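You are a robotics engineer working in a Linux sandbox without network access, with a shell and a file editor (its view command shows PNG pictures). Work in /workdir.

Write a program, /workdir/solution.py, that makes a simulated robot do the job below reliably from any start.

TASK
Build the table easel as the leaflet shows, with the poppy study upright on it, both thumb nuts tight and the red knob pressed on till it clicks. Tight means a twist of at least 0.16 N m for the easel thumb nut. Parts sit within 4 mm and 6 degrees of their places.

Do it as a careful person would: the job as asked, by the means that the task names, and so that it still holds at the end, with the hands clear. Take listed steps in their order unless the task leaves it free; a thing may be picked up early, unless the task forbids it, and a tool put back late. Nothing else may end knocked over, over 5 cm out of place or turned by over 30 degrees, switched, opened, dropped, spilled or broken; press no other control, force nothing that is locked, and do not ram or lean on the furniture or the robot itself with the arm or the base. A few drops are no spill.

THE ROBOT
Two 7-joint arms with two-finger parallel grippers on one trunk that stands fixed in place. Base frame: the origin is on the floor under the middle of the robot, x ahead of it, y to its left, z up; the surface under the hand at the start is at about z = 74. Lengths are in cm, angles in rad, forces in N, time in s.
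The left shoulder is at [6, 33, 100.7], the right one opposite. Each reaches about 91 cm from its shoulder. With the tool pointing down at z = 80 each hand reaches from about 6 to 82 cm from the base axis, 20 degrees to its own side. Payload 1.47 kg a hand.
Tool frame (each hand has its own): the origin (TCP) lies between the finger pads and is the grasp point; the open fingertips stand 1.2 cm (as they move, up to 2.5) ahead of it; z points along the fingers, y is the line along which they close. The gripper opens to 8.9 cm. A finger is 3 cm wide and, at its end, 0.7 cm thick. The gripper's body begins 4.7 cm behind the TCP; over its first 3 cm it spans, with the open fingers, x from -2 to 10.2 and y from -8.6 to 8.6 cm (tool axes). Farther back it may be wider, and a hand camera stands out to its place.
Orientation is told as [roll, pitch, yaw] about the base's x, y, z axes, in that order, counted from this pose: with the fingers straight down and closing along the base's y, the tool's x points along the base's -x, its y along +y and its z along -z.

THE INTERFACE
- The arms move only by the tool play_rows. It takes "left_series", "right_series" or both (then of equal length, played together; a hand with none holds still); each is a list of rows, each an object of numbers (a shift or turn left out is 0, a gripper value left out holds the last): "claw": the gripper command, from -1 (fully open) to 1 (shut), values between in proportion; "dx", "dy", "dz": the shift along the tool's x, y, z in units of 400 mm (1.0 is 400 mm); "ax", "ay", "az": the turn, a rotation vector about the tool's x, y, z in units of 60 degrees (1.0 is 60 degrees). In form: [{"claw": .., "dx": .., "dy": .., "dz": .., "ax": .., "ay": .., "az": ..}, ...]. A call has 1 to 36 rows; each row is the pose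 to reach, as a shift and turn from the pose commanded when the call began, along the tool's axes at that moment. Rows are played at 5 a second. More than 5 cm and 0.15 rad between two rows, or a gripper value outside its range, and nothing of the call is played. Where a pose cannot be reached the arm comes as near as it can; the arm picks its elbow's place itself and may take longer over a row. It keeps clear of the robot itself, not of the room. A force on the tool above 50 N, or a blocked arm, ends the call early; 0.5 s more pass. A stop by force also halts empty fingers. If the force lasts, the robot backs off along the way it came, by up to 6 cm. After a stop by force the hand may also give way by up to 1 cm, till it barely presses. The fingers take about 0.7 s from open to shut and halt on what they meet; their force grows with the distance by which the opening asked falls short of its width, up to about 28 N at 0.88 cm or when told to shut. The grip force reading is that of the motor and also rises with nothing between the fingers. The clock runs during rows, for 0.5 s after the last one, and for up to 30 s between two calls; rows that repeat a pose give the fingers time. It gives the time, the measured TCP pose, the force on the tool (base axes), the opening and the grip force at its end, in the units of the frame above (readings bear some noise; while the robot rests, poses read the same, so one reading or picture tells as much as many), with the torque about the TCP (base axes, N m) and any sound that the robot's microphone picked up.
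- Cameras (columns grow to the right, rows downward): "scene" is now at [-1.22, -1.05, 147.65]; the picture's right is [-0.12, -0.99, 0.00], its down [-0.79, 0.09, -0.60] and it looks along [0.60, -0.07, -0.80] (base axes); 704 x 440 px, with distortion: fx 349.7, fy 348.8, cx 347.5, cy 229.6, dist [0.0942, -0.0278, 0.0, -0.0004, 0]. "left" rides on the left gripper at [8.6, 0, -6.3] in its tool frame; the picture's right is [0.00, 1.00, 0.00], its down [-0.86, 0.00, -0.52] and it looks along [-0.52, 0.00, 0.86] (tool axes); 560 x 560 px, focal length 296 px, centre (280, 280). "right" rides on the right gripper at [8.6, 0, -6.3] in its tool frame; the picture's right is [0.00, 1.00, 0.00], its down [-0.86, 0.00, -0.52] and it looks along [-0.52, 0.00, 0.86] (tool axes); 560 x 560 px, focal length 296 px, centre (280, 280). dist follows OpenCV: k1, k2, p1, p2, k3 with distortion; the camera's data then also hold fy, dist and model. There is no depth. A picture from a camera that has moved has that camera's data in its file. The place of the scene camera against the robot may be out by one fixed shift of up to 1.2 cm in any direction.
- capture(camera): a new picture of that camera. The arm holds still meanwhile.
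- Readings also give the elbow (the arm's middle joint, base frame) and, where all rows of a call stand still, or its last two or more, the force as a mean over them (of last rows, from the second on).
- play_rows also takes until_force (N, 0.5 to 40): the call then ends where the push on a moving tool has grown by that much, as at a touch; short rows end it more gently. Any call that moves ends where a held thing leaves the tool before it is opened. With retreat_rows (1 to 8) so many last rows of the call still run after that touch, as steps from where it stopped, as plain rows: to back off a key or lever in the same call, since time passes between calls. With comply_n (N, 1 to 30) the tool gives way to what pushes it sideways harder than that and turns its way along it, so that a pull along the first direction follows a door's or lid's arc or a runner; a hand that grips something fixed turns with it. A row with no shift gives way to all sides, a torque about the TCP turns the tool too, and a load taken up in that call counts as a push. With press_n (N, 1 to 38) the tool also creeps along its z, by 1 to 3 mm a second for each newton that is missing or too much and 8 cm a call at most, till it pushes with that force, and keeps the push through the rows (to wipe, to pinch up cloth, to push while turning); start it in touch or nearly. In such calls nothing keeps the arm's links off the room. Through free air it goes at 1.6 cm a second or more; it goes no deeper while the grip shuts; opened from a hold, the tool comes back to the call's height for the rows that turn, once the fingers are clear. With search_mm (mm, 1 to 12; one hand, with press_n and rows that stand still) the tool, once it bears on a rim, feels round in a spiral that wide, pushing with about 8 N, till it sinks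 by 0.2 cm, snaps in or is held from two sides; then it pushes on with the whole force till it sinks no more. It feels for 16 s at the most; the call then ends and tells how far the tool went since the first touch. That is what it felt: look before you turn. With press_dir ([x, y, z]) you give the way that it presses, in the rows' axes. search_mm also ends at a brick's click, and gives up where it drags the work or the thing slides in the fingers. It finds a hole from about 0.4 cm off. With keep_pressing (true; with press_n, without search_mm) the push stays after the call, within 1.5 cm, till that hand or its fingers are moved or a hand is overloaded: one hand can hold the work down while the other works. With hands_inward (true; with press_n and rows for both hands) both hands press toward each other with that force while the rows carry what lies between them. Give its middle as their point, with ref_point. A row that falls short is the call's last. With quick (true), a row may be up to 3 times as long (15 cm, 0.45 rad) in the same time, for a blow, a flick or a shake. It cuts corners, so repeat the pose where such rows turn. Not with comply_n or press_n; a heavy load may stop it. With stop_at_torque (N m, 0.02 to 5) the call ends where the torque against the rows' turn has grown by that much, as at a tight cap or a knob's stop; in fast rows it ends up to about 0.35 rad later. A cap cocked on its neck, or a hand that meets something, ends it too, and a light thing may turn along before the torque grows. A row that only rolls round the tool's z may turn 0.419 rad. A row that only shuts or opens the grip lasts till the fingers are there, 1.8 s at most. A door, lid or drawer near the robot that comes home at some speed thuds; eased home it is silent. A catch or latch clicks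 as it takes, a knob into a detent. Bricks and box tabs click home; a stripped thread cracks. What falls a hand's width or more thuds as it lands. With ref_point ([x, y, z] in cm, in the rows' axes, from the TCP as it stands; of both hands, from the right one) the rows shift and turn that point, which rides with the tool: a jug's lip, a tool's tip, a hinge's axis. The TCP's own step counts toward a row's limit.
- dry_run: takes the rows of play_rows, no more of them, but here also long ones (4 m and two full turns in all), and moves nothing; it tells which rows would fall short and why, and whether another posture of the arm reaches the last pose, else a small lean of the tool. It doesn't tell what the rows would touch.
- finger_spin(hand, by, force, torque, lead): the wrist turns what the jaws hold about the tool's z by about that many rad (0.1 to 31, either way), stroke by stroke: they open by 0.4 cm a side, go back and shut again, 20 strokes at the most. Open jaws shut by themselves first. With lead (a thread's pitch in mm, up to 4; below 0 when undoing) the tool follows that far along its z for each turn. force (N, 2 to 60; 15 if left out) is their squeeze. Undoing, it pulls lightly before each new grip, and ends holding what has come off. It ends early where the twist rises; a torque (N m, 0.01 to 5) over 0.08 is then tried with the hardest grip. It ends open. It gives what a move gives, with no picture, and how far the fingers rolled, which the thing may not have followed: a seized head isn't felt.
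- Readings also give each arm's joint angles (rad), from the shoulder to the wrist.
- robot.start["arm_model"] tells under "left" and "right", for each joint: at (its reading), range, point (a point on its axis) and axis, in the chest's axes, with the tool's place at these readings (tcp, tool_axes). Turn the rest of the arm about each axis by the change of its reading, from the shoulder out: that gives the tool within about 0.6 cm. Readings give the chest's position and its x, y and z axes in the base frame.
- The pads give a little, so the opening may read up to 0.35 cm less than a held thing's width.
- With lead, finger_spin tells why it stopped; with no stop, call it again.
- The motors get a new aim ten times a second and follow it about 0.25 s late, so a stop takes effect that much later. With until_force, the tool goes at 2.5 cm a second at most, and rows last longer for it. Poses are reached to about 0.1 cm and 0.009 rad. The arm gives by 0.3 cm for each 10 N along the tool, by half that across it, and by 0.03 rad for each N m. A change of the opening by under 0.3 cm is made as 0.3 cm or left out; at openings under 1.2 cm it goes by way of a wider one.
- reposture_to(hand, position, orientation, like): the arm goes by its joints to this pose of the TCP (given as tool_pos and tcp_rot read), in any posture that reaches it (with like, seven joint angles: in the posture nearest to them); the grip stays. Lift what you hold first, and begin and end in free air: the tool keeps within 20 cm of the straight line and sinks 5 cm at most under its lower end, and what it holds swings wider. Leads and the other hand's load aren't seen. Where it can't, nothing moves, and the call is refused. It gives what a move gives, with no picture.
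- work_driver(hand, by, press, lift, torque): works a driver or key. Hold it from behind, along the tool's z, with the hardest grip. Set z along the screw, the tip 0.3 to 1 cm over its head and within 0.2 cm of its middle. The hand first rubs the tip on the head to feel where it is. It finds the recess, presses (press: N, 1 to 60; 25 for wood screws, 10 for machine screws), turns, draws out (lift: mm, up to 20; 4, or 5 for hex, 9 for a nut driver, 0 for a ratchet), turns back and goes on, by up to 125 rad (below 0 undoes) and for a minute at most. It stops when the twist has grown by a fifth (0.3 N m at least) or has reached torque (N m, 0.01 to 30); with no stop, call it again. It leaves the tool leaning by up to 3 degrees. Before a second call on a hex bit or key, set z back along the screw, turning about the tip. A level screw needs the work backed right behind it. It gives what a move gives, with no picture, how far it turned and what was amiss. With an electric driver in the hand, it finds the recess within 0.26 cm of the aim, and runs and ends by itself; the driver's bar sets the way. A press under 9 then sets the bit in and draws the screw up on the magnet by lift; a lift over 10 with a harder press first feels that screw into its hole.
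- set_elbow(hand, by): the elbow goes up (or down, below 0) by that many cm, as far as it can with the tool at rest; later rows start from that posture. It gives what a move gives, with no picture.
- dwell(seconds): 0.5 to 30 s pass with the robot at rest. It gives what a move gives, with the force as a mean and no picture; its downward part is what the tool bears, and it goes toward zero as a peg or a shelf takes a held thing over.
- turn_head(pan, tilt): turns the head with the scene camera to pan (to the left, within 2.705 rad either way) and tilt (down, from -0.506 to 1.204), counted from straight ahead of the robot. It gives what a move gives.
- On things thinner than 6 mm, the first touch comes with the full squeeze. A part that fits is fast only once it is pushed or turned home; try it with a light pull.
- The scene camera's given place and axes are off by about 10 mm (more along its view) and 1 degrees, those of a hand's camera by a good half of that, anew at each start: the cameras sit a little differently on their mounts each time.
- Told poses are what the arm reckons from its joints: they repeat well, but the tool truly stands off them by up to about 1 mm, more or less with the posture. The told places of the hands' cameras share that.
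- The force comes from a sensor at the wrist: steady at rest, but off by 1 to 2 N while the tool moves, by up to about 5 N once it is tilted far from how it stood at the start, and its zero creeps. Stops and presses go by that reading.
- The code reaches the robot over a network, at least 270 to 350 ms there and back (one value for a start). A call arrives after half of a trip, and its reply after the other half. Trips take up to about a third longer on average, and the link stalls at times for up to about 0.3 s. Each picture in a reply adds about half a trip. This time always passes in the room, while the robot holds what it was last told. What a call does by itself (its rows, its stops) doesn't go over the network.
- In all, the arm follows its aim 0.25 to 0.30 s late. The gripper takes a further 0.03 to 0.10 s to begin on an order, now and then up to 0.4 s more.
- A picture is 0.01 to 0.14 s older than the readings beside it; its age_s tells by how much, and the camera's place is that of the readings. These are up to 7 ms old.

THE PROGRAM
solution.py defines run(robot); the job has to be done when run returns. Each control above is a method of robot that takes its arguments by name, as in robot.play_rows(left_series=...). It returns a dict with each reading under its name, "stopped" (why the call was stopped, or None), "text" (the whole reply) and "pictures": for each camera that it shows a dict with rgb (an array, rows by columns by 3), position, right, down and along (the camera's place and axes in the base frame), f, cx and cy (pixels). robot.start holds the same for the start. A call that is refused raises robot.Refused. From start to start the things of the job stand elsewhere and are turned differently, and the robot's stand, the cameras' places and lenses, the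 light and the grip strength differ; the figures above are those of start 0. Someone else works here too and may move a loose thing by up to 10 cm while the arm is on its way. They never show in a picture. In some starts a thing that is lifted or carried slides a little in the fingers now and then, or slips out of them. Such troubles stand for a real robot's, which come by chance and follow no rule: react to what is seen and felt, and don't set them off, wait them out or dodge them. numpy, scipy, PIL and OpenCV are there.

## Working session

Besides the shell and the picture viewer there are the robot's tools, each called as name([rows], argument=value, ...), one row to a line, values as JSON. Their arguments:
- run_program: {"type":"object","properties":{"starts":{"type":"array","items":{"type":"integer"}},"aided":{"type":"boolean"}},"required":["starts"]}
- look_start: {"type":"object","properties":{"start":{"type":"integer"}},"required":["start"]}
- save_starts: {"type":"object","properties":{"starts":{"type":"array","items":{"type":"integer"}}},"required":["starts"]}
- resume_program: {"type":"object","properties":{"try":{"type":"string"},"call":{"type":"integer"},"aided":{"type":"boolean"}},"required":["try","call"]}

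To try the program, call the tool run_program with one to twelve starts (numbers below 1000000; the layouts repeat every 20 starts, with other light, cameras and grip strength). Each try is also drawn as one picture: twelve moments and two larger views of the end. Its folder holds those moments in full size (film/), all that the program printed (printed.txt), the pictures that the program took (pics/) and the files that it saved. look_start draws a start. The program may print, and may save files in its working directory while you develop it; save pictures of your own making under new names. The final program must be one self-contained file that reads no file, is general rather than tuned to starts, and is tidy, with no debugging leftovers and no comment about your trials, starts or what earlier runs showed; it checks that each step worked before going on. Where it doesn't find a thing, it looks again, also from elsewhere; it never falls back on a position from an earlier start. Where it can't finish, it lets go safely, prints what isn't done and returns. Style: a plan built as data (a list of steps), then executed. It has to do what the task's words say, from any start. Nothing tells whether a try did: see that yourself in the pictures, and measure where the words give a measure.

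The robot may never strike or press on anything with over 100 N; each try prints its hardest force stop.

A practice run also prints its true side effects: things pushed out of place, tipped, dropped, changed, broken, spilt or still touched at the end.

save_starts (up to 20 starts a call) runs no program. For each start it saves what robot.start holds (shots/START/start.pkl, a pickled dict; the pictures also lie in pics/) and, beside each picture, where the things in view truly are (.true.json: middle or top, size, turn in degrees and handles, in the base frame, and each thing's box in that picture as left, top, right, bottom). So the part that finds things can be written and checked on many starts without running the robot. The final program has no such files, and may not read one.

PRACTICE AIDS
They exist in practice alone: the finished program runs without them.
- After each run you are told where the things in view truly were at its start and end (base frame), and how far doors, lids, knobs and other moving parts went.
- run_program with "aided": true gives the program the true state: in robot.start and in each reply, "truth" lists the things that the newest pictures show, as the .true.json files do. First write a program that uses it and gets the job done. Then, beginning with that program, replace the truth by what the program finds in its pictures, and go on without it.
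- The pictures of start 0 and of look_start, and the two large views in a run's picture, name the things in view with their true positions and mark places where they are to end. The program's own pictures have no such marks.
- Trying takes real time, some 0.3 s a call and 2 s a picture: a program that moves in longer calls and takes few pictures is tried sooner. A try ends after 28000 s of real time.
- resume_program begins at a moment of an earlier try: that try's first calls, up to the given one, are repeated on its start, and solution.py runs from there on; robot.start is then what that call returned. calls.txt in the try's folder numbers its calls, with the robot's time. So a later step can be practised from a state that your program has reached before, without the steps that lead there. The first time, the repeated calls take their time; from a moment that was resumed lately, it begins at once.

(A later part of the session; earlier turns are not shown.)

View /workdir/v/m1.png

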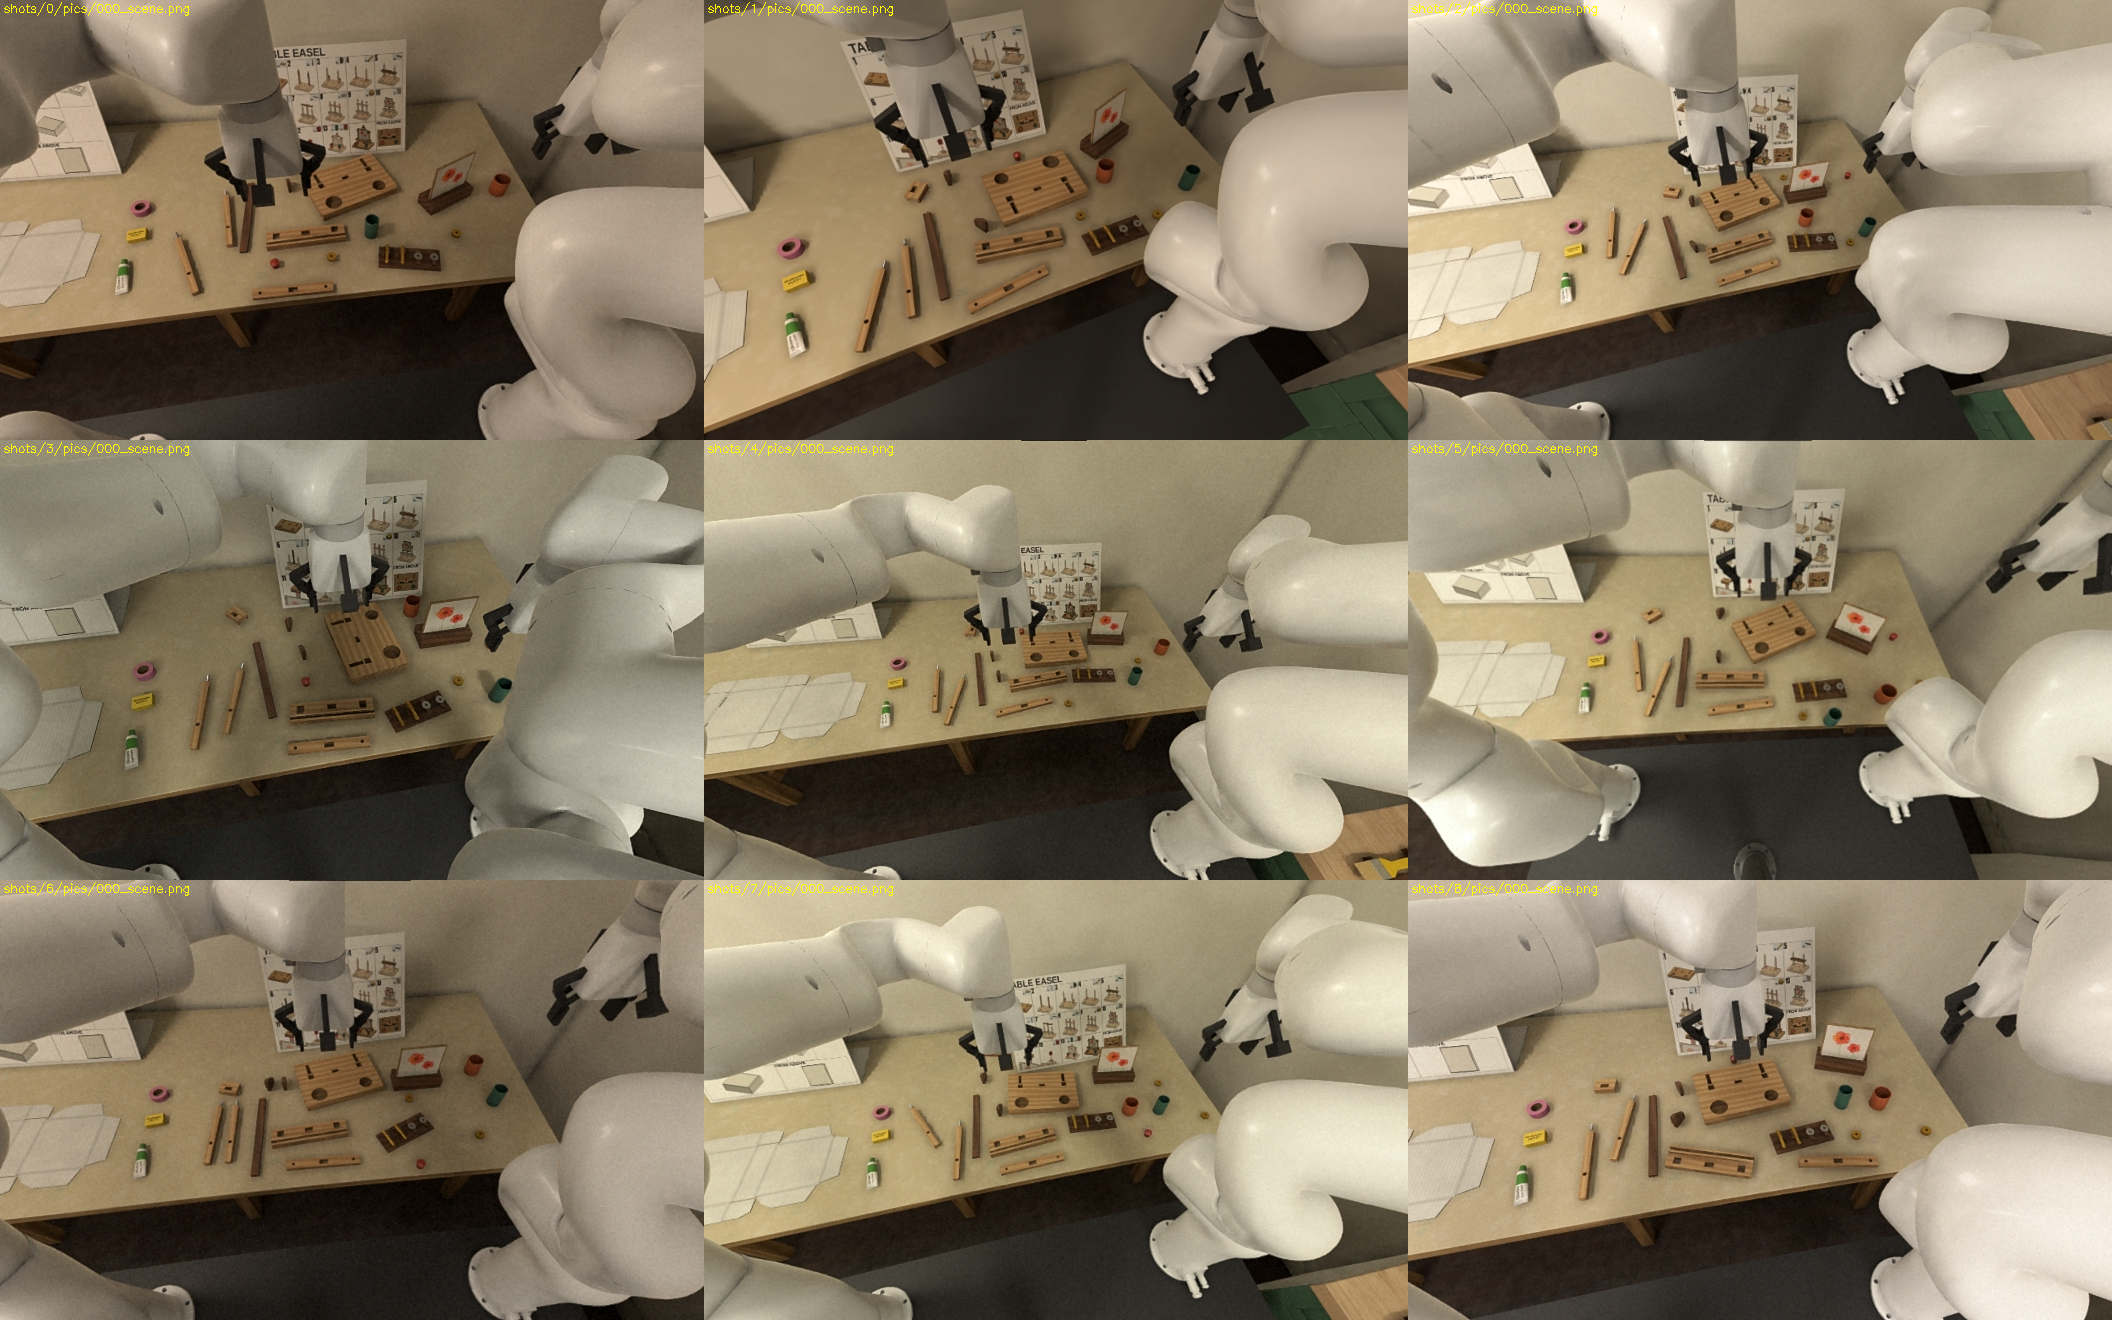

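View /workdir/v/m2.png

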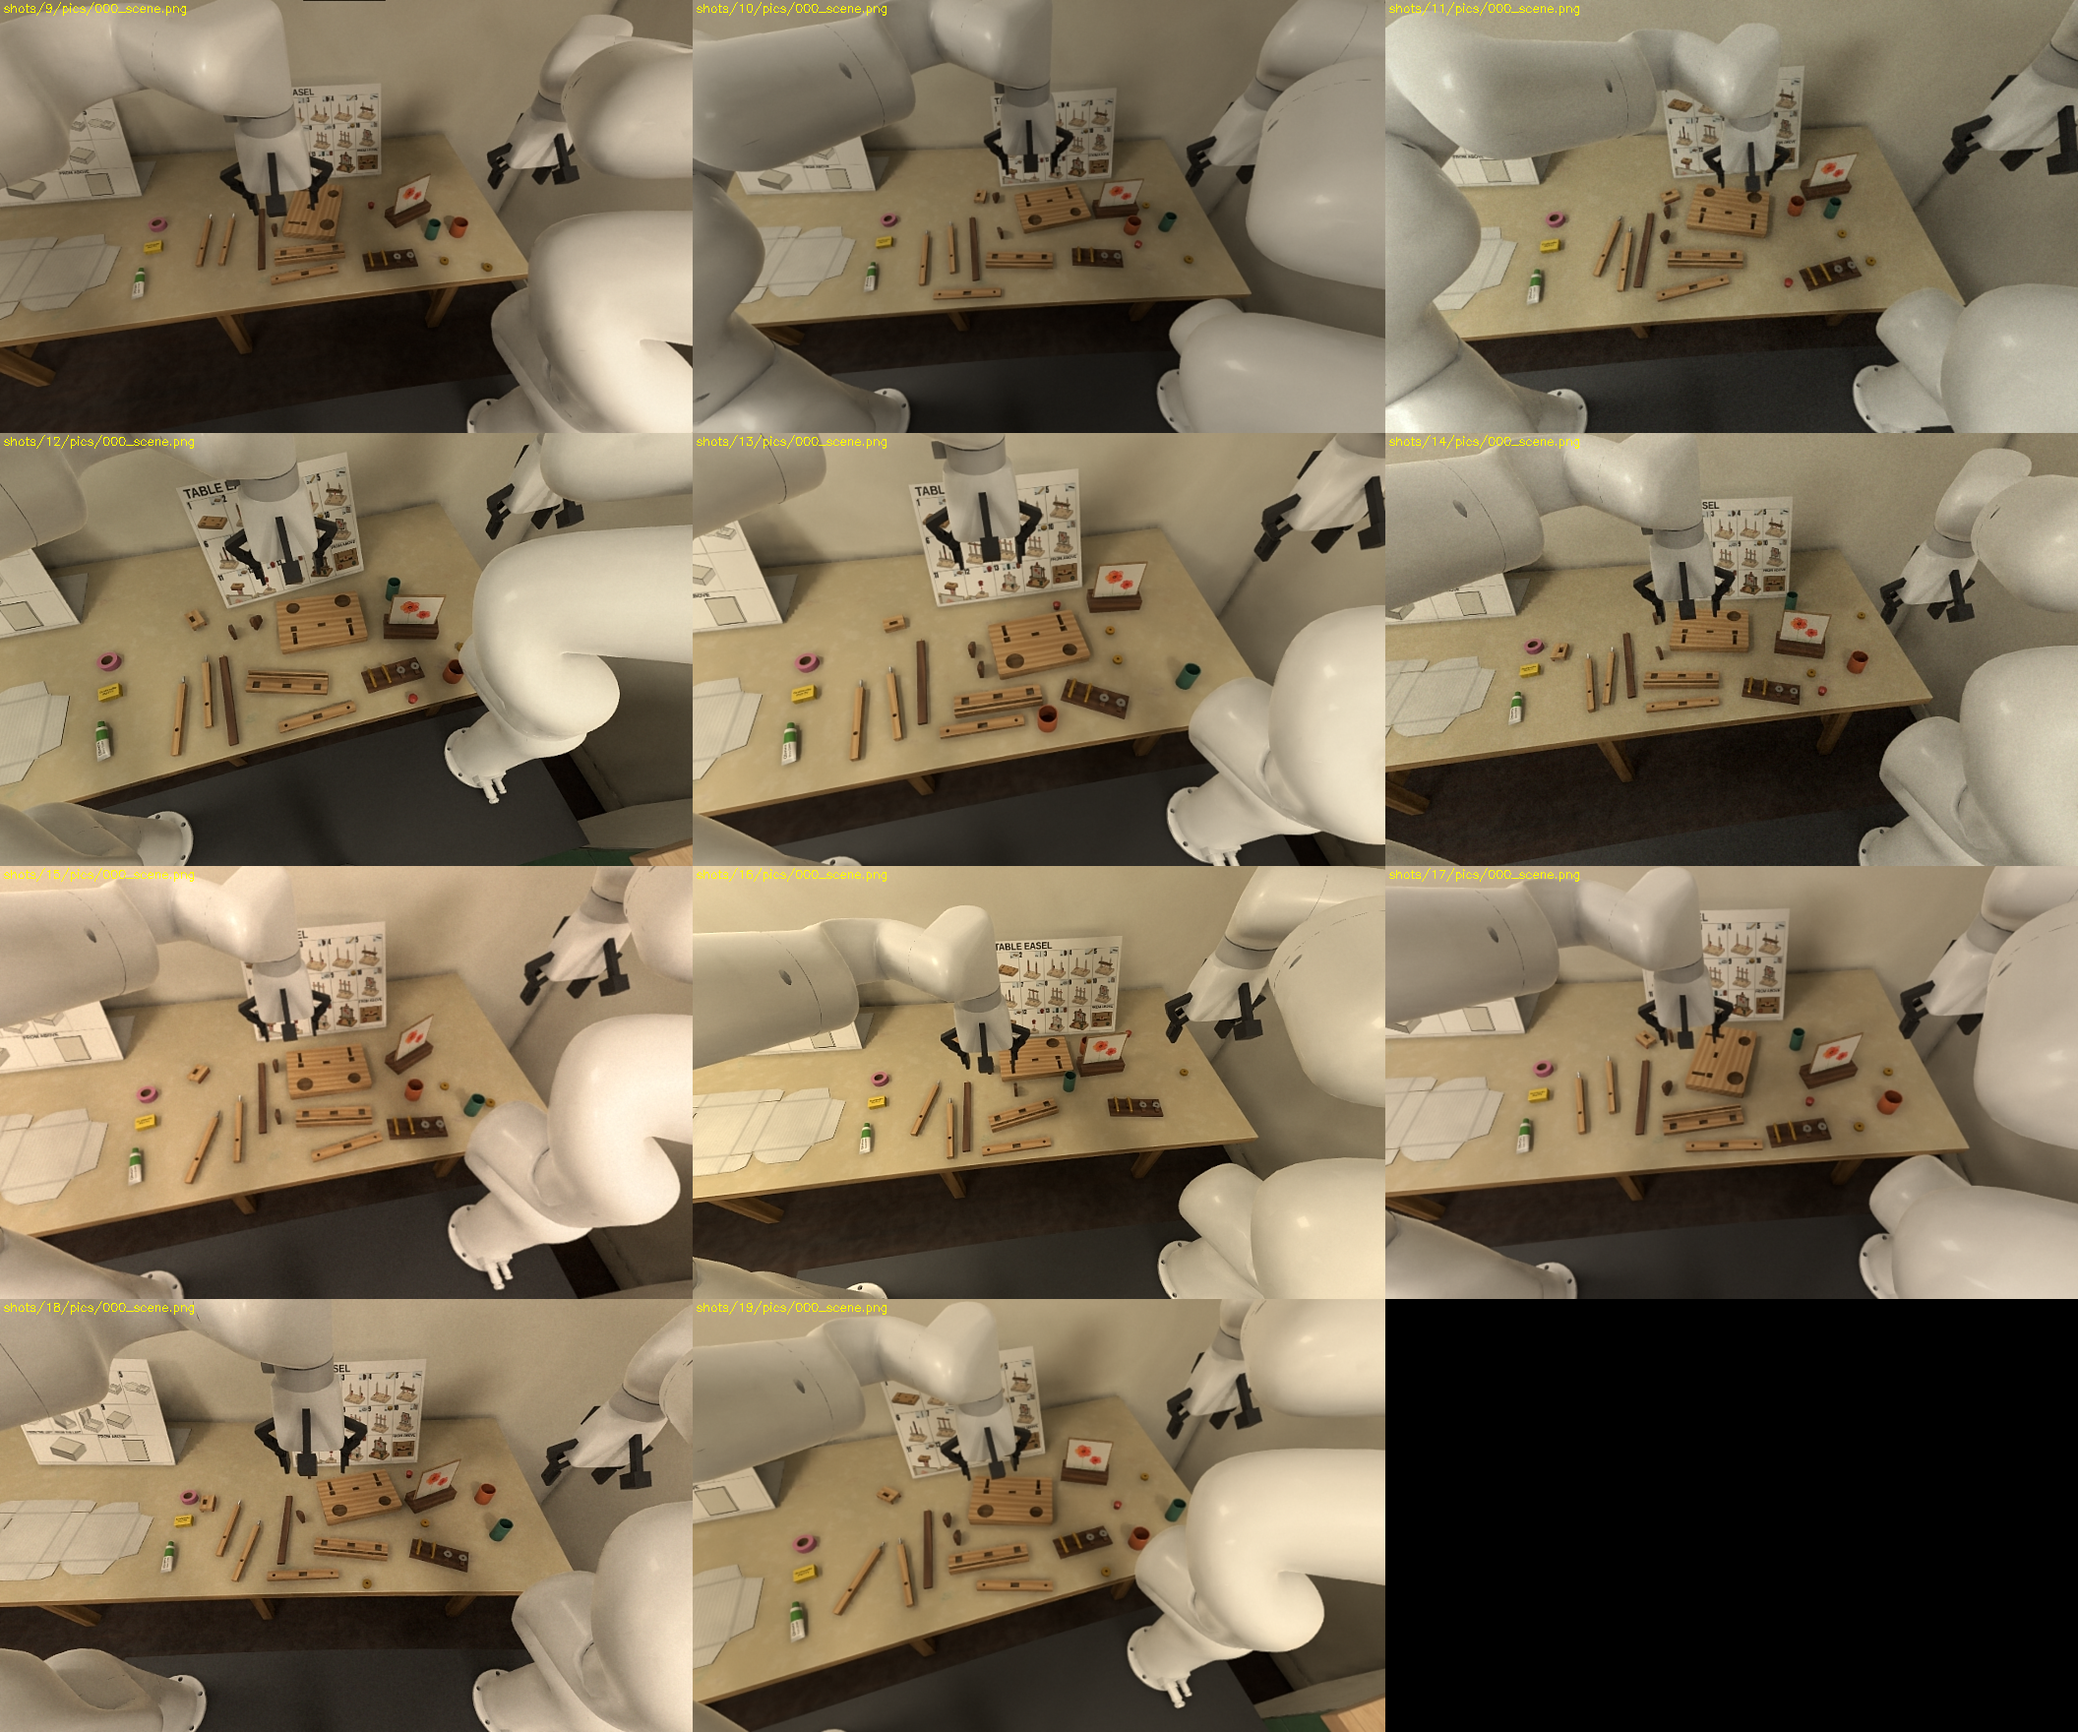

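look_start(start=12)

```text
time_s: 0.0
left_tool_pos: [39.03, -2.94, 106.53]
left_tcp_rot: [0.0, 0.0, 0.0]
left_contact_force: [0.0, 0.0, 0.0]
left_torque: [0.0, 0.0, 0.0]
left_opening: 8.88
left_gripper_force: 0.1
left_joint angles: [0.756, 0.031, 0.073, 1.723, -0.002, 1.388, -2.313]
left_elbow: [10.2, 28.5, 129.8]
right_tool_pos: [42.04, -48.38, 103.02]
right_tcp_rot: [0.0, 0.0, 0.0]
right_contact_force: [0.0, 0.0, 0.0]
right_torque: [0.0, 0.0, 0.0]
right_opening: 8.88
right_gripper_force: 0.1
right_joint angles: [-1.4, -0.468, 0.826, 2.147, 0.347, 1.339, 2.428]
right_elbow: [8.09, -22.5, 128.5]
chest position: [-0.01, -0.01, 100.69]
chest axes: [[1.0, 0.0004, 0.0], [-0.0004, 1.0, 0.0], [0.0, 0.0, 1.0]]
head pan, tilt: [-0.262, 1.063]
pictures: runs/002_start12/pics/000_scene.png, runs/002_start12/pics/000_right.png, runs/002_start12/pics/000_left.png
```

View /workdir/runs/002_start12/pics/000_left.png

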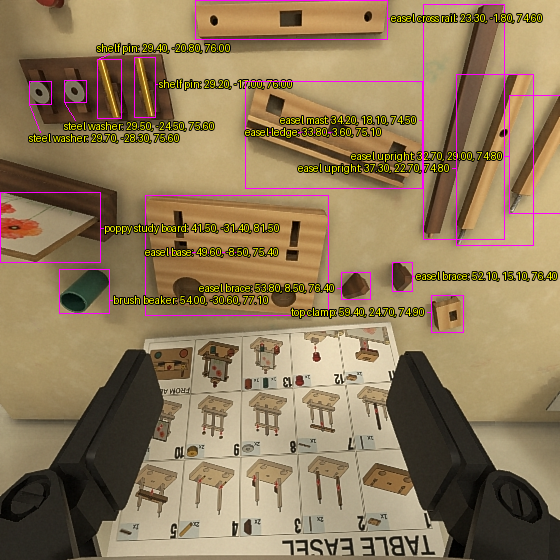

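```bash
cd /workdir; cat > geo.py <<'E'
import numpy as np, pickle, json, cv2
def load(s): return pickle.load(open(f'/workdir/shots/{s}/start.pkl','rb'))
def loadpic(path):
    j=json.load(open(path.replace('.png','.json')))
    p={k:(np.array(v) if isinstance(v,list) else v) for k,v in j.items()}
    p['rgb']=cv2.imread(path)[:,:,::-1].copy()
    return p
def ray(p,u,v):
    x=(u-p['cx'])/p['f']; y=(v-p['cy'])/p.get('fy',p['f'])
    if 'dist' in p:
        K=np.eye(3); x,y=cv2.undistortPoints(np.array([[[x,y]]],float),K,np.array(p['dist'],float))[0,0]
    d=p['along']+x*p['right']+y*p['down']; return d/np.linalg.norm(d)
def hit(p,u,v,z):
    d=ray(p,u,v); return p['position']+d*(z-p['position'][2])/d[2]
def tri(obs):
    A=np.zeros((3,3));b=np.zeros(3)
    for p,u,v in obs:
        d=ray(p,u,v); M=np.eye(3)-np.outer(d,d); A+=M; b+=M@p['position']
    return np.linalg.solve(A,b)
E
python3 - <<'E'
from geo import *
s=load(12); L=s['pictures']['left']; S=s['pictures']['scene']
print(hit(L,146,338,74),hit(L,390,322,74))
print(hit(S,231,176,74),hit(S,369,139,74))
print(tri([(L,390,322),(S,231,176)]),tri([(L,146,338),(S,369,139)]))
print(tri([(L,100,560),(S,353,21)]),tri([(L,480,555),(S,179,55)]))
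E
```

```text
[ 65.72764616 -26.20838095  74.        ] [62.14659317 15.54830665 74.        ]
[61.28797221 14.20801865 74.        ] [ 64.91060369 -26.84593014  74.        ]
[58.4571303  13.48774023 77.85296069] [ 68.41097668 -28.07755941  70.64017675]
[ 79.75805076 -25.54894981  99.20508368] [ 67.52384599  14.98611716 103.25096785]
```

```bash
cd /workdir; cat > lib0.py <<'E'
import numpy as np
from scipy.spatial.transform import Rotation as Rot
R0=np.diag([-1.,1,-1])
def rpy(r,p,y): return Rot.from_euler('xyz',[r,p,y]).as_matrix()@R0
def to_rpy(R): return Rot.from_matrix(R@R0.T).as_euler('xyz')
CAM=np.array([8.6,0,-6.3]); ALONG=np.array([-0.5165,0,0.8563])
class Arm:
    def __init__(s,robot,side):
        s.robot=robot; s.side=side; s.last=robot.start; s.sync()
    def meas(s):
        return rpy(*s.last[s.side+'_tcp_rot']), np.array(s.last[s.side+'_tool_pos'],float)
    def sync(s): s.R,s.p=s.meas()
    def go(s,p,R=None,claw=None,step=4.0,astep=0.13,hold=0,**kw):
        p=np.array(p,float); R=s.R if R is None else R
        rv=Rot.from_matrix(s.R.T@R).as_rotvec(); d=p-s.p
        n=max(1,int(np.ceil(max(np.linalg.norm(d)/step,np.linalg.norm(rv)/astep))))
        Rs,ps=s.R,s.p
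        poses=[(Rs@Rot.from_rotvec(rv*k/n).as_matrix(),ps+d*k/n) for k in range(1,n+1)]
        poses+=[poses[-1]]*hold
        for i in range(0,len(poses),36):
            rows=[]
            for Rk,pk in poses[i:i+36]:
                t=s.R.T@(pk-s.p)/40; a=Rot.from_matrix(s.R.T@Rk).as_rotvec()/(np.pi/3)
                r=dict(zip(['dx','dy','dz','ax','ay','az'],map(float,[*t,*a])))
                if claw is not None: r['claw']=claw
                rows.append(r)
            s.last=s.robot.play_rows(**{s.side+'_series':rows},**kw)
            s.R,s.p=Rk,pk
            Rm,pm=s.meas()
            if s.last['stopped']:
                print('STOP',s.last['stopped']); s.sync(); break
        Rm,pm=s.meas()
        print(s.side,'go',np.round(p,2),'err',np.round(pm-p,2),np.round(Rot.from_matrix(Rm@R.T).as_rotvec(),3),'F',s.last[s.side+'_contact_force'])
        return s.last
    def look(s,target,R,dist,**kw):
        s.go(np.array(target)-R@(CAM+ALONG*dist),R,**kw)
        return s.robot.capture(camera=s.side)
E
cat lib0.py > solution.py; cat >> solution.py <<'E'
def run(robot):
    L=Arm(robot,'left'); Rr=Arm(robot,'right')
    print(robot.start.keys())
    b0=np.array([65.3,-26.5,74.]); b1=np.array([61.7,15.,74.])
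    u=(b1-b0)/np.linalg.norm(b1-b0); back=np.array([u[1],-u[0],0])
    up=np.array([0,0,1.])*np.cos(0.3)+back*np.sin(0.3)
    yaw=np.arctan2(back[1],back[0])
    R=rpy(0,-0.72,yaw)
    mid=(b0+b1)/2
    r=L.look(mid+up*19,R,32); print(r['text']); print(r.keys()); print(L.last['text']); print(L.last.keys())
    for h,Rk,d in ((24,R,19),(16,rpy(0,-0.6,yaw),19),(7,rpy(0,-0.3,yaw),20)):
        for w in ((14,5,-5,-14) if h!=16 else (-14,-5,5,14)):
            L.look(mid+u*w+up*h,Rk,d)
    L.go([35,20,110],rpy(0,0,0))
    robot.capture(camera='scene')
E
```

```text
(no output)
```

run_program(starts=[12], aided=true)

```text
start 12: the program ran to its end; ended at 35 s after 28 calls; force stops 0; side effects: none; picture: runs/003_start12/film.png
truly, at the start (base frame, cm): easel base middle [49.6, -8.5, 75.4], turned 86.0 degrees; easel upright middle [32.7, 29.0, 74.8], turned -95.0 degrees; easel brace middle [52.1, 15.1, 76.4], turned -82.0 degrees; shelf pin middle [29.2, -17.0, 76.0], turned -87.0 degrees; steel washer middle [29.5, -24.5, 75.6], turned -87.0 degrees; easel upright middle [37.3, 22.7, 74.8], turned -91.0 degrees; easel brace middle [53.8, 8.5, 76.4], turned -121.0 degrees; shelf pin middle [29.4, -20.8, 76.0], turned -87.0 degrees; steel washer middle [29.7, -28.3, 75.6], turned -87.0 degrees; easel ledge middle [33.8, 3.6, 75.1], turned 73.0 degrees; easel mast middle [34.2, 18.1, 74.5], turned -88.0 degrees; easel cross rail middle [23.3, -1.8, 74.6], turned 92.0 degrees; poppy study board middle [41.5, -31.4, 81.5], turned -106.0 degrees; top clamp middle [59.4, 24.7, 74.9], turned 22.0 degrees; small water pot middle [25.4, -36.6, 76.5], turned -60.0 degrees; brush beaker middle [54.0, -30.6, 77.1], turned 163.0 degrees
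truly, at the end (base frame, cm): easel base middle [49.6, -8.5, 75.4], turned 86.0 degrees; easel upright middle [32.7, 29.0, 74.8], turned -95.0 degrees; easel brace middle [52.1, 15.1, 76.4], turned -82.0 degrees; shelf pin middle [29.2, -17.0, 76.0], turned -87.0 degrees; steel washer middle [29.5, -24.5, 75.6], turned -87.0 degrees; easel upright middle [37.3, 22.7, 74.8], turned -91.0 degrees; easel brace middle [53.8, 8.5, 76.4], turned -121.0 degrees; shelf pin middle [29.4, -20.8, 76.0], turned -87.0 degrees; steel washer middle [29.7, -28.3, 75.6], turned -87.0 degrees; easel ledge middle [33.8, 3.6, 75.1], turned 73.0 degrees; easel mast middle [34.2, 18.1, 74.5], turned -88.0 degrees; easel cross rail middle [23.3, -1.8, 74.6], turned 92.0 degrees; poppy study board middle [41.5, -31.4, 81.5], turned -106.0 degrees; top clamp middle [59.4, 24.7, 74.9], turned 22.0 degrees; small water pot middle [25.4, -36.6, 76.5], turned -60.0 degrees; brush beaker middle [54.0, -30.6, 77.1], turned 163.0 degrees
ures'])
time_s: 2.1
left_tool_pos: [49.32, -7.02, 102.74]
left_tcp_rot: [0.003, -0.723, 0.085]
left_contact_force: [-0.5, 0.1, -0.1]
left_torque: [-0.01, -0.08, -0.02]
left_opening: 8.88
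left_gripper_force: 0.1
left_joint angles: [0.824, 0.117, 0.099, 1.915, -0.84, 0.871, -1.649]
left_elbow: [11.5, 26.31, 129.21]
right_tool_pos: [42.04, -48.39, 103.02]
right_tcp_rot: [0.0, 0.0, 0.0]
right_contact_force: [0.0, 0.0, -0.3]
right_torque: [0.0, -0.01, 0.0]
right_opening: 8.88
right_gripper_force: 0.1
right_joint angles: [-1.4, -0.468, 0.826, 2.147, 0.347, 1.339, 2.428]
right_elbow: [8.09, -22.5, 128.5]
left joints allow a turn about the tool's z of: [1.396, -4.712]
chest position: [-0.01, -0.01, 100.69]
chest axes: [[1.0, 0.0, 0.0], [0.0, 1.0, 0.0], [0.0, 0.0, 1.0]]
head pan, tilt: [-0.262, 1.063]
dict_keys(['stopped', 'text', 'time_s', 'left_tool_pos', 'left_tcp_rot', 'left_contact_force', 'left_torque', 'left_opening', 'left_gripper_force', 'left_joint angles', 'left_elbow', 'right_tool_pos', 'right_tcp_rot', 'right_contact_force', 'right_torque', 'right_opening', 'right_gripper_force', 'right_joint angles', 'right_elbow', "left joints allow a turn about the tool's z of", 'chest position', 'chest axes', 'head pan, tilt', 'truth', 'pictures'])
left go [ 61.9    8.16 103.62] err [ 0.   -0.05  0.01] [ 0.    -0.001 -0.001] F [-0.7, -0.5, -0.3]
left go [ 62.68  -0.8  103.62] err [0.01 0.05 0.07] [ 0.002 -0.003  0.002] F [-0.7, 0.2, -0.2]
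left go [ 63.54 -10.77 103.62] err [ 0.01  0.04 -0.07] [ 0.002 -0.001  0.001] F [-0.9, -0.1, -0.2]
left go [ 64.32 -19.73 103.62] err [0.04 0.11 0.12] [ 0.002 -0.001  0.004] F [-0.9, 0.1, 0.4]
left go [ 62.81 -19.86  96.83] err [0.06 0.   0.05] [ 0.002 -0.008  0.002] F [-0.6, 0.1, 0.0]
left go [ 62.04 -10.9   96.83] err [ 0.02 -0.09 -0.02] [-0.004 -0.002 -0.   ] F [-0.4, 0.0, -0.4]
left go [61.17 -0.93 96.83] err [-0.04 -0.09 -0.02] [-0.004 -0.002 -0.   ] F [-0.7, -0.2, 0.0]
left go [60.39  8.03 96.83] err [ 0.03 -0.05 -0.05] [-0.004 -0.002 -0.   ] F [-0.6, 0.6, -0.5]
left go [59.52  7.96 90.52] err [ 0.   -0.11 -0.02] [-0.    -0.     0.002] F [-0.3, 0.0, -0.2]
left go [60.29 -1.01 90.52] err [ 0.06  0.01 -0.01] [0.002 0.    0.005] F [0.0, -0.1, -0.3]
left go [ 61.16 -10.97  90.52] err [0.07 0.05 0.1 ] [-0.    -0.     0.002] F [-0.1, 0.0, 0.1]
left go [ 61.94 -19.94  90.52] err [-0.16  1.44  0.03] [-0.    -0.     0.002] F [-0.3, -0.1, 0.0]
left go [ 35.  20. 110.] err [-0.21  1.54 -0.05] [-0.004 -0.002 -0.003] F [-0.9, 0.0, -0.4]
```

```bash
cd /workdir; ls runs/003_start12 runs/003_start12/pics; cat runs/003_start12/printed.txt | head -80; cat runs/003_start12/calls.txt
```

```text
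runs/003_start12:
calls.txt
film
film.png
pics
printed.txt
solution.py

runs/003_start12/pics:
000_left.json
000_left.png
000_right.json
000_right.png
000_scene.json
000_scene.png
002_left.json
002_left.png
004_left.json
004_left.png
007_left.json
007_left.png
009_left.json
009_left.png
011_left.json
011_left.png
014_left.json
014_left.png
016_left.json
016_left.png
018_left.json
018_left.png
021_left.json
021_left.png
023_left.json
023_left.png
026_left.json
026_left.png
028_left.json
028_left.png
031_left.json
031_left.png
033_scene.json
033_scene.png
dict_keys(['stopped', 'text', 'time_s', 'left_tool_pos', 'left_tcp_rot', 'left_contact_force', 'left_torque', 'left_opening', 'left_gripper_force', 'left_joint angles', 'left_elbow', 'right_tool_pos', 'right_tcp_rot', 'right_contact_force', 'right_torque', 'right_opening', 'right_gripper_force', 'right_joint angles', 'right_elbow', 'chest position', 'chest axes', 'head pan, tilt', 'truth', 'pictures', 'arm_model'])
left go [ 49.29  -6.98 102.79] err [ 0.03 -0.04 -0.05] [ 0.003 -0.003  0.   ] F [-0.5, 0.1, -0.1]
taken
dict_keys(['stopped', 'text', 'taken', 'truth', 'pictures'])
time_s: 2.1
left_tool_pos: [49.32, -7.02, 102.74]
left_tcp_rot: [0.003, -0.723, 0.085]
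left_contact_force: [-0.5, 0.1, -0.1]
left_torque: [-0.01, -0.08, -0.02]
left_opening: 8.88
left_gripper_force: 0.1
left_joint angles: [0.824, 0.117, 0.099, 1.915, -0.84, 0.871, -1.649]
left_elbow: [11.5, 26.31, 129.21]
right_tool_pos: [42.04, -48.39, 103.02]
right_tcp_rot: [0.0, 0.0, 0.0]
right_contact_force: [0.0, 0.0, -0.3]
right_torque: [0.0, -0.01, 0.0]
right_opening: 8.88
right_gripper_force: 0.1
right_joint angles: [-1.4, -0.468, 0.826, 2.147, 0.347, 1.339, 2.428]
right_elbow: [8.09, -22.5, 128.5]
left joints allow a turn about the tool's z of: [1.396, -4.712]
chest position: [-0.01, -0.01, 100.69]
chest axes: [[1.0, 0.0, 0.0], [0.0, 1.0, 0.0], [0.0, 0.0, 1.0]]
head pan, tilt: [-0.262, 1.063]
dict_keys(['stopped', 'text', 'time_s', 'left_tool_pos', 'left_tcp_rot', 'left_contact_force', 'left_torque', 'left_opening', 'left_gripper_force', 'left_joint angles', 'left_elbow', 'right_tool_pos', 'right_tcp_rot', 'right_contact_force', 'right_torque', 'right_opening', 'right_gripper_force', 'right_joint angles', 'right_elbow', "left joints allow a turn about the tool's z of", 'chest position', 'chest axes', 'head pan, tilt', 'truth', 'pictures'])
left go [ 61.9    8.16 103.62] err [ 0.   -0.05  0.01] [ 0.    -0.001 -0.001] F [-0.7, -0.5, -0.3]
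left go [ 62.68  -0.8  103.62] err [0.01 0.05 0.07] [ 0.002 -0.003  0.002] F [-0.7, 0.2, -0.2]
left go [ 63.54 -10.77 103.62] err [ 0.01  0.04 -0.07] [ 0.002 -0.001  0.001] F [-0.9, -0.1, -0.2]
left go [ 64.32 -19.73 103.62] err [0.04 0.11 0.12] [ 0.002 -0.001  0.004] F [-0.9, 0.1, 0.4]
left go [ 62.81 -19.86  96.83] err [0.06 0.   0.05] [ 0.002 -0.008  0.002] F [-0.6, 0.1, 0.0]
left go [ 62.04 -10.9   96.83] err [ 0.02 -0.09 -0.02] [-0.004 -0.002 -0.   ] F [-0.4, 0.0, -0.4]
left go [61.17 -0.93 96.83] err [-0.04 -0.09 -0.02] [-0.004 -0.002 -0.   ] F [-0.7, -0.2, 0.0]
left go [60.39  8.03 96.83] err [ 0.03 -0.05 -0.05] [-0.004 -0.002 -0.   ] F [-0.6, 0.6, -0.5]
left go [59.52  7.96 90.52] err [ 0.   -0.11 -0.02] [-0.    -0.     0.002] F [-0.3, 0.0, -0.2]
left go [60.29 -1.01 90.52] err [ 0.06  0.01 -0.01] [0.002 0.    0.005] F [0.0, -0.1, -0.3]
left go [ 61.16 -10.97  90.52] err [0.07 0.05 0.1 ] [-0.    -0.     0.002] F [-0.1, 0.0, 0.1]
left go [ 61.94 -19.94  90.52] err [-0.16  1.44  0.03] [-0.    -0.     0.002] F [-0.3, -0.1, 0.0]
left go [ 35.  20. 110.] err [-0.21  1.54 -0.05] [-0.004 -0.002 -0.003] F [-0.9, 0.0, -0.4]
1 2.1 s play_rows
2 2.5 s capture
3 4.5 s play_rows
4 4.8 s capture
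5 7.3 s play_rows
6 7.6 s capture
7 9.4 s play_rows
8 9.8 s capture
9 11.4 s play_rows
10 11.8 s capture
11 13.2 s play_rows
12 13.6 s capture
13 16.0 s play_rows
14 16.4 s capture
15 18.2 s play_rows
16 18.5 s capture
17 20.3 s play_rows
18 20.7 s capture
19 23.1 s play_rows
20 23.5 s capture
21 25.1 s play_rows
22 25.5 s capture
23 27.9 s play_rows
24 28.3 s capture
25 30.2 s play_rows
26 30.5 s capture
27 34.5 s play_rows
28 34.8 s capture
```

```bash
cd /workdir; python3 - <<'E'
import cv2,glob,numpy as np
fs=sorted(glob.glob('runs/003_start12/pics/*_left.png'))[1:]
ims=[cv2.rotate(cv2.imread(f),cv2.ROTATE_180) for f in fs]
cv2.imwrite('v/l0.png',cv2.resize(ims[0],None,fx=2.5,fy=2.5,interpolation=cv2.INTER_CUBIC))
for k in range(3):
    M=np.vstack([np.hstack(ims[1+4*k:3+4*k]),np.hstack(ims[3+4*k:5+4*k])])
    cv2.imwrite(f'v/l{k+1}.png',cv2.resize(M,None,fx=1.5,fy=1.5,interpolation=cv2.INTER_CUBIC))
E
```

```text
(no output)
```

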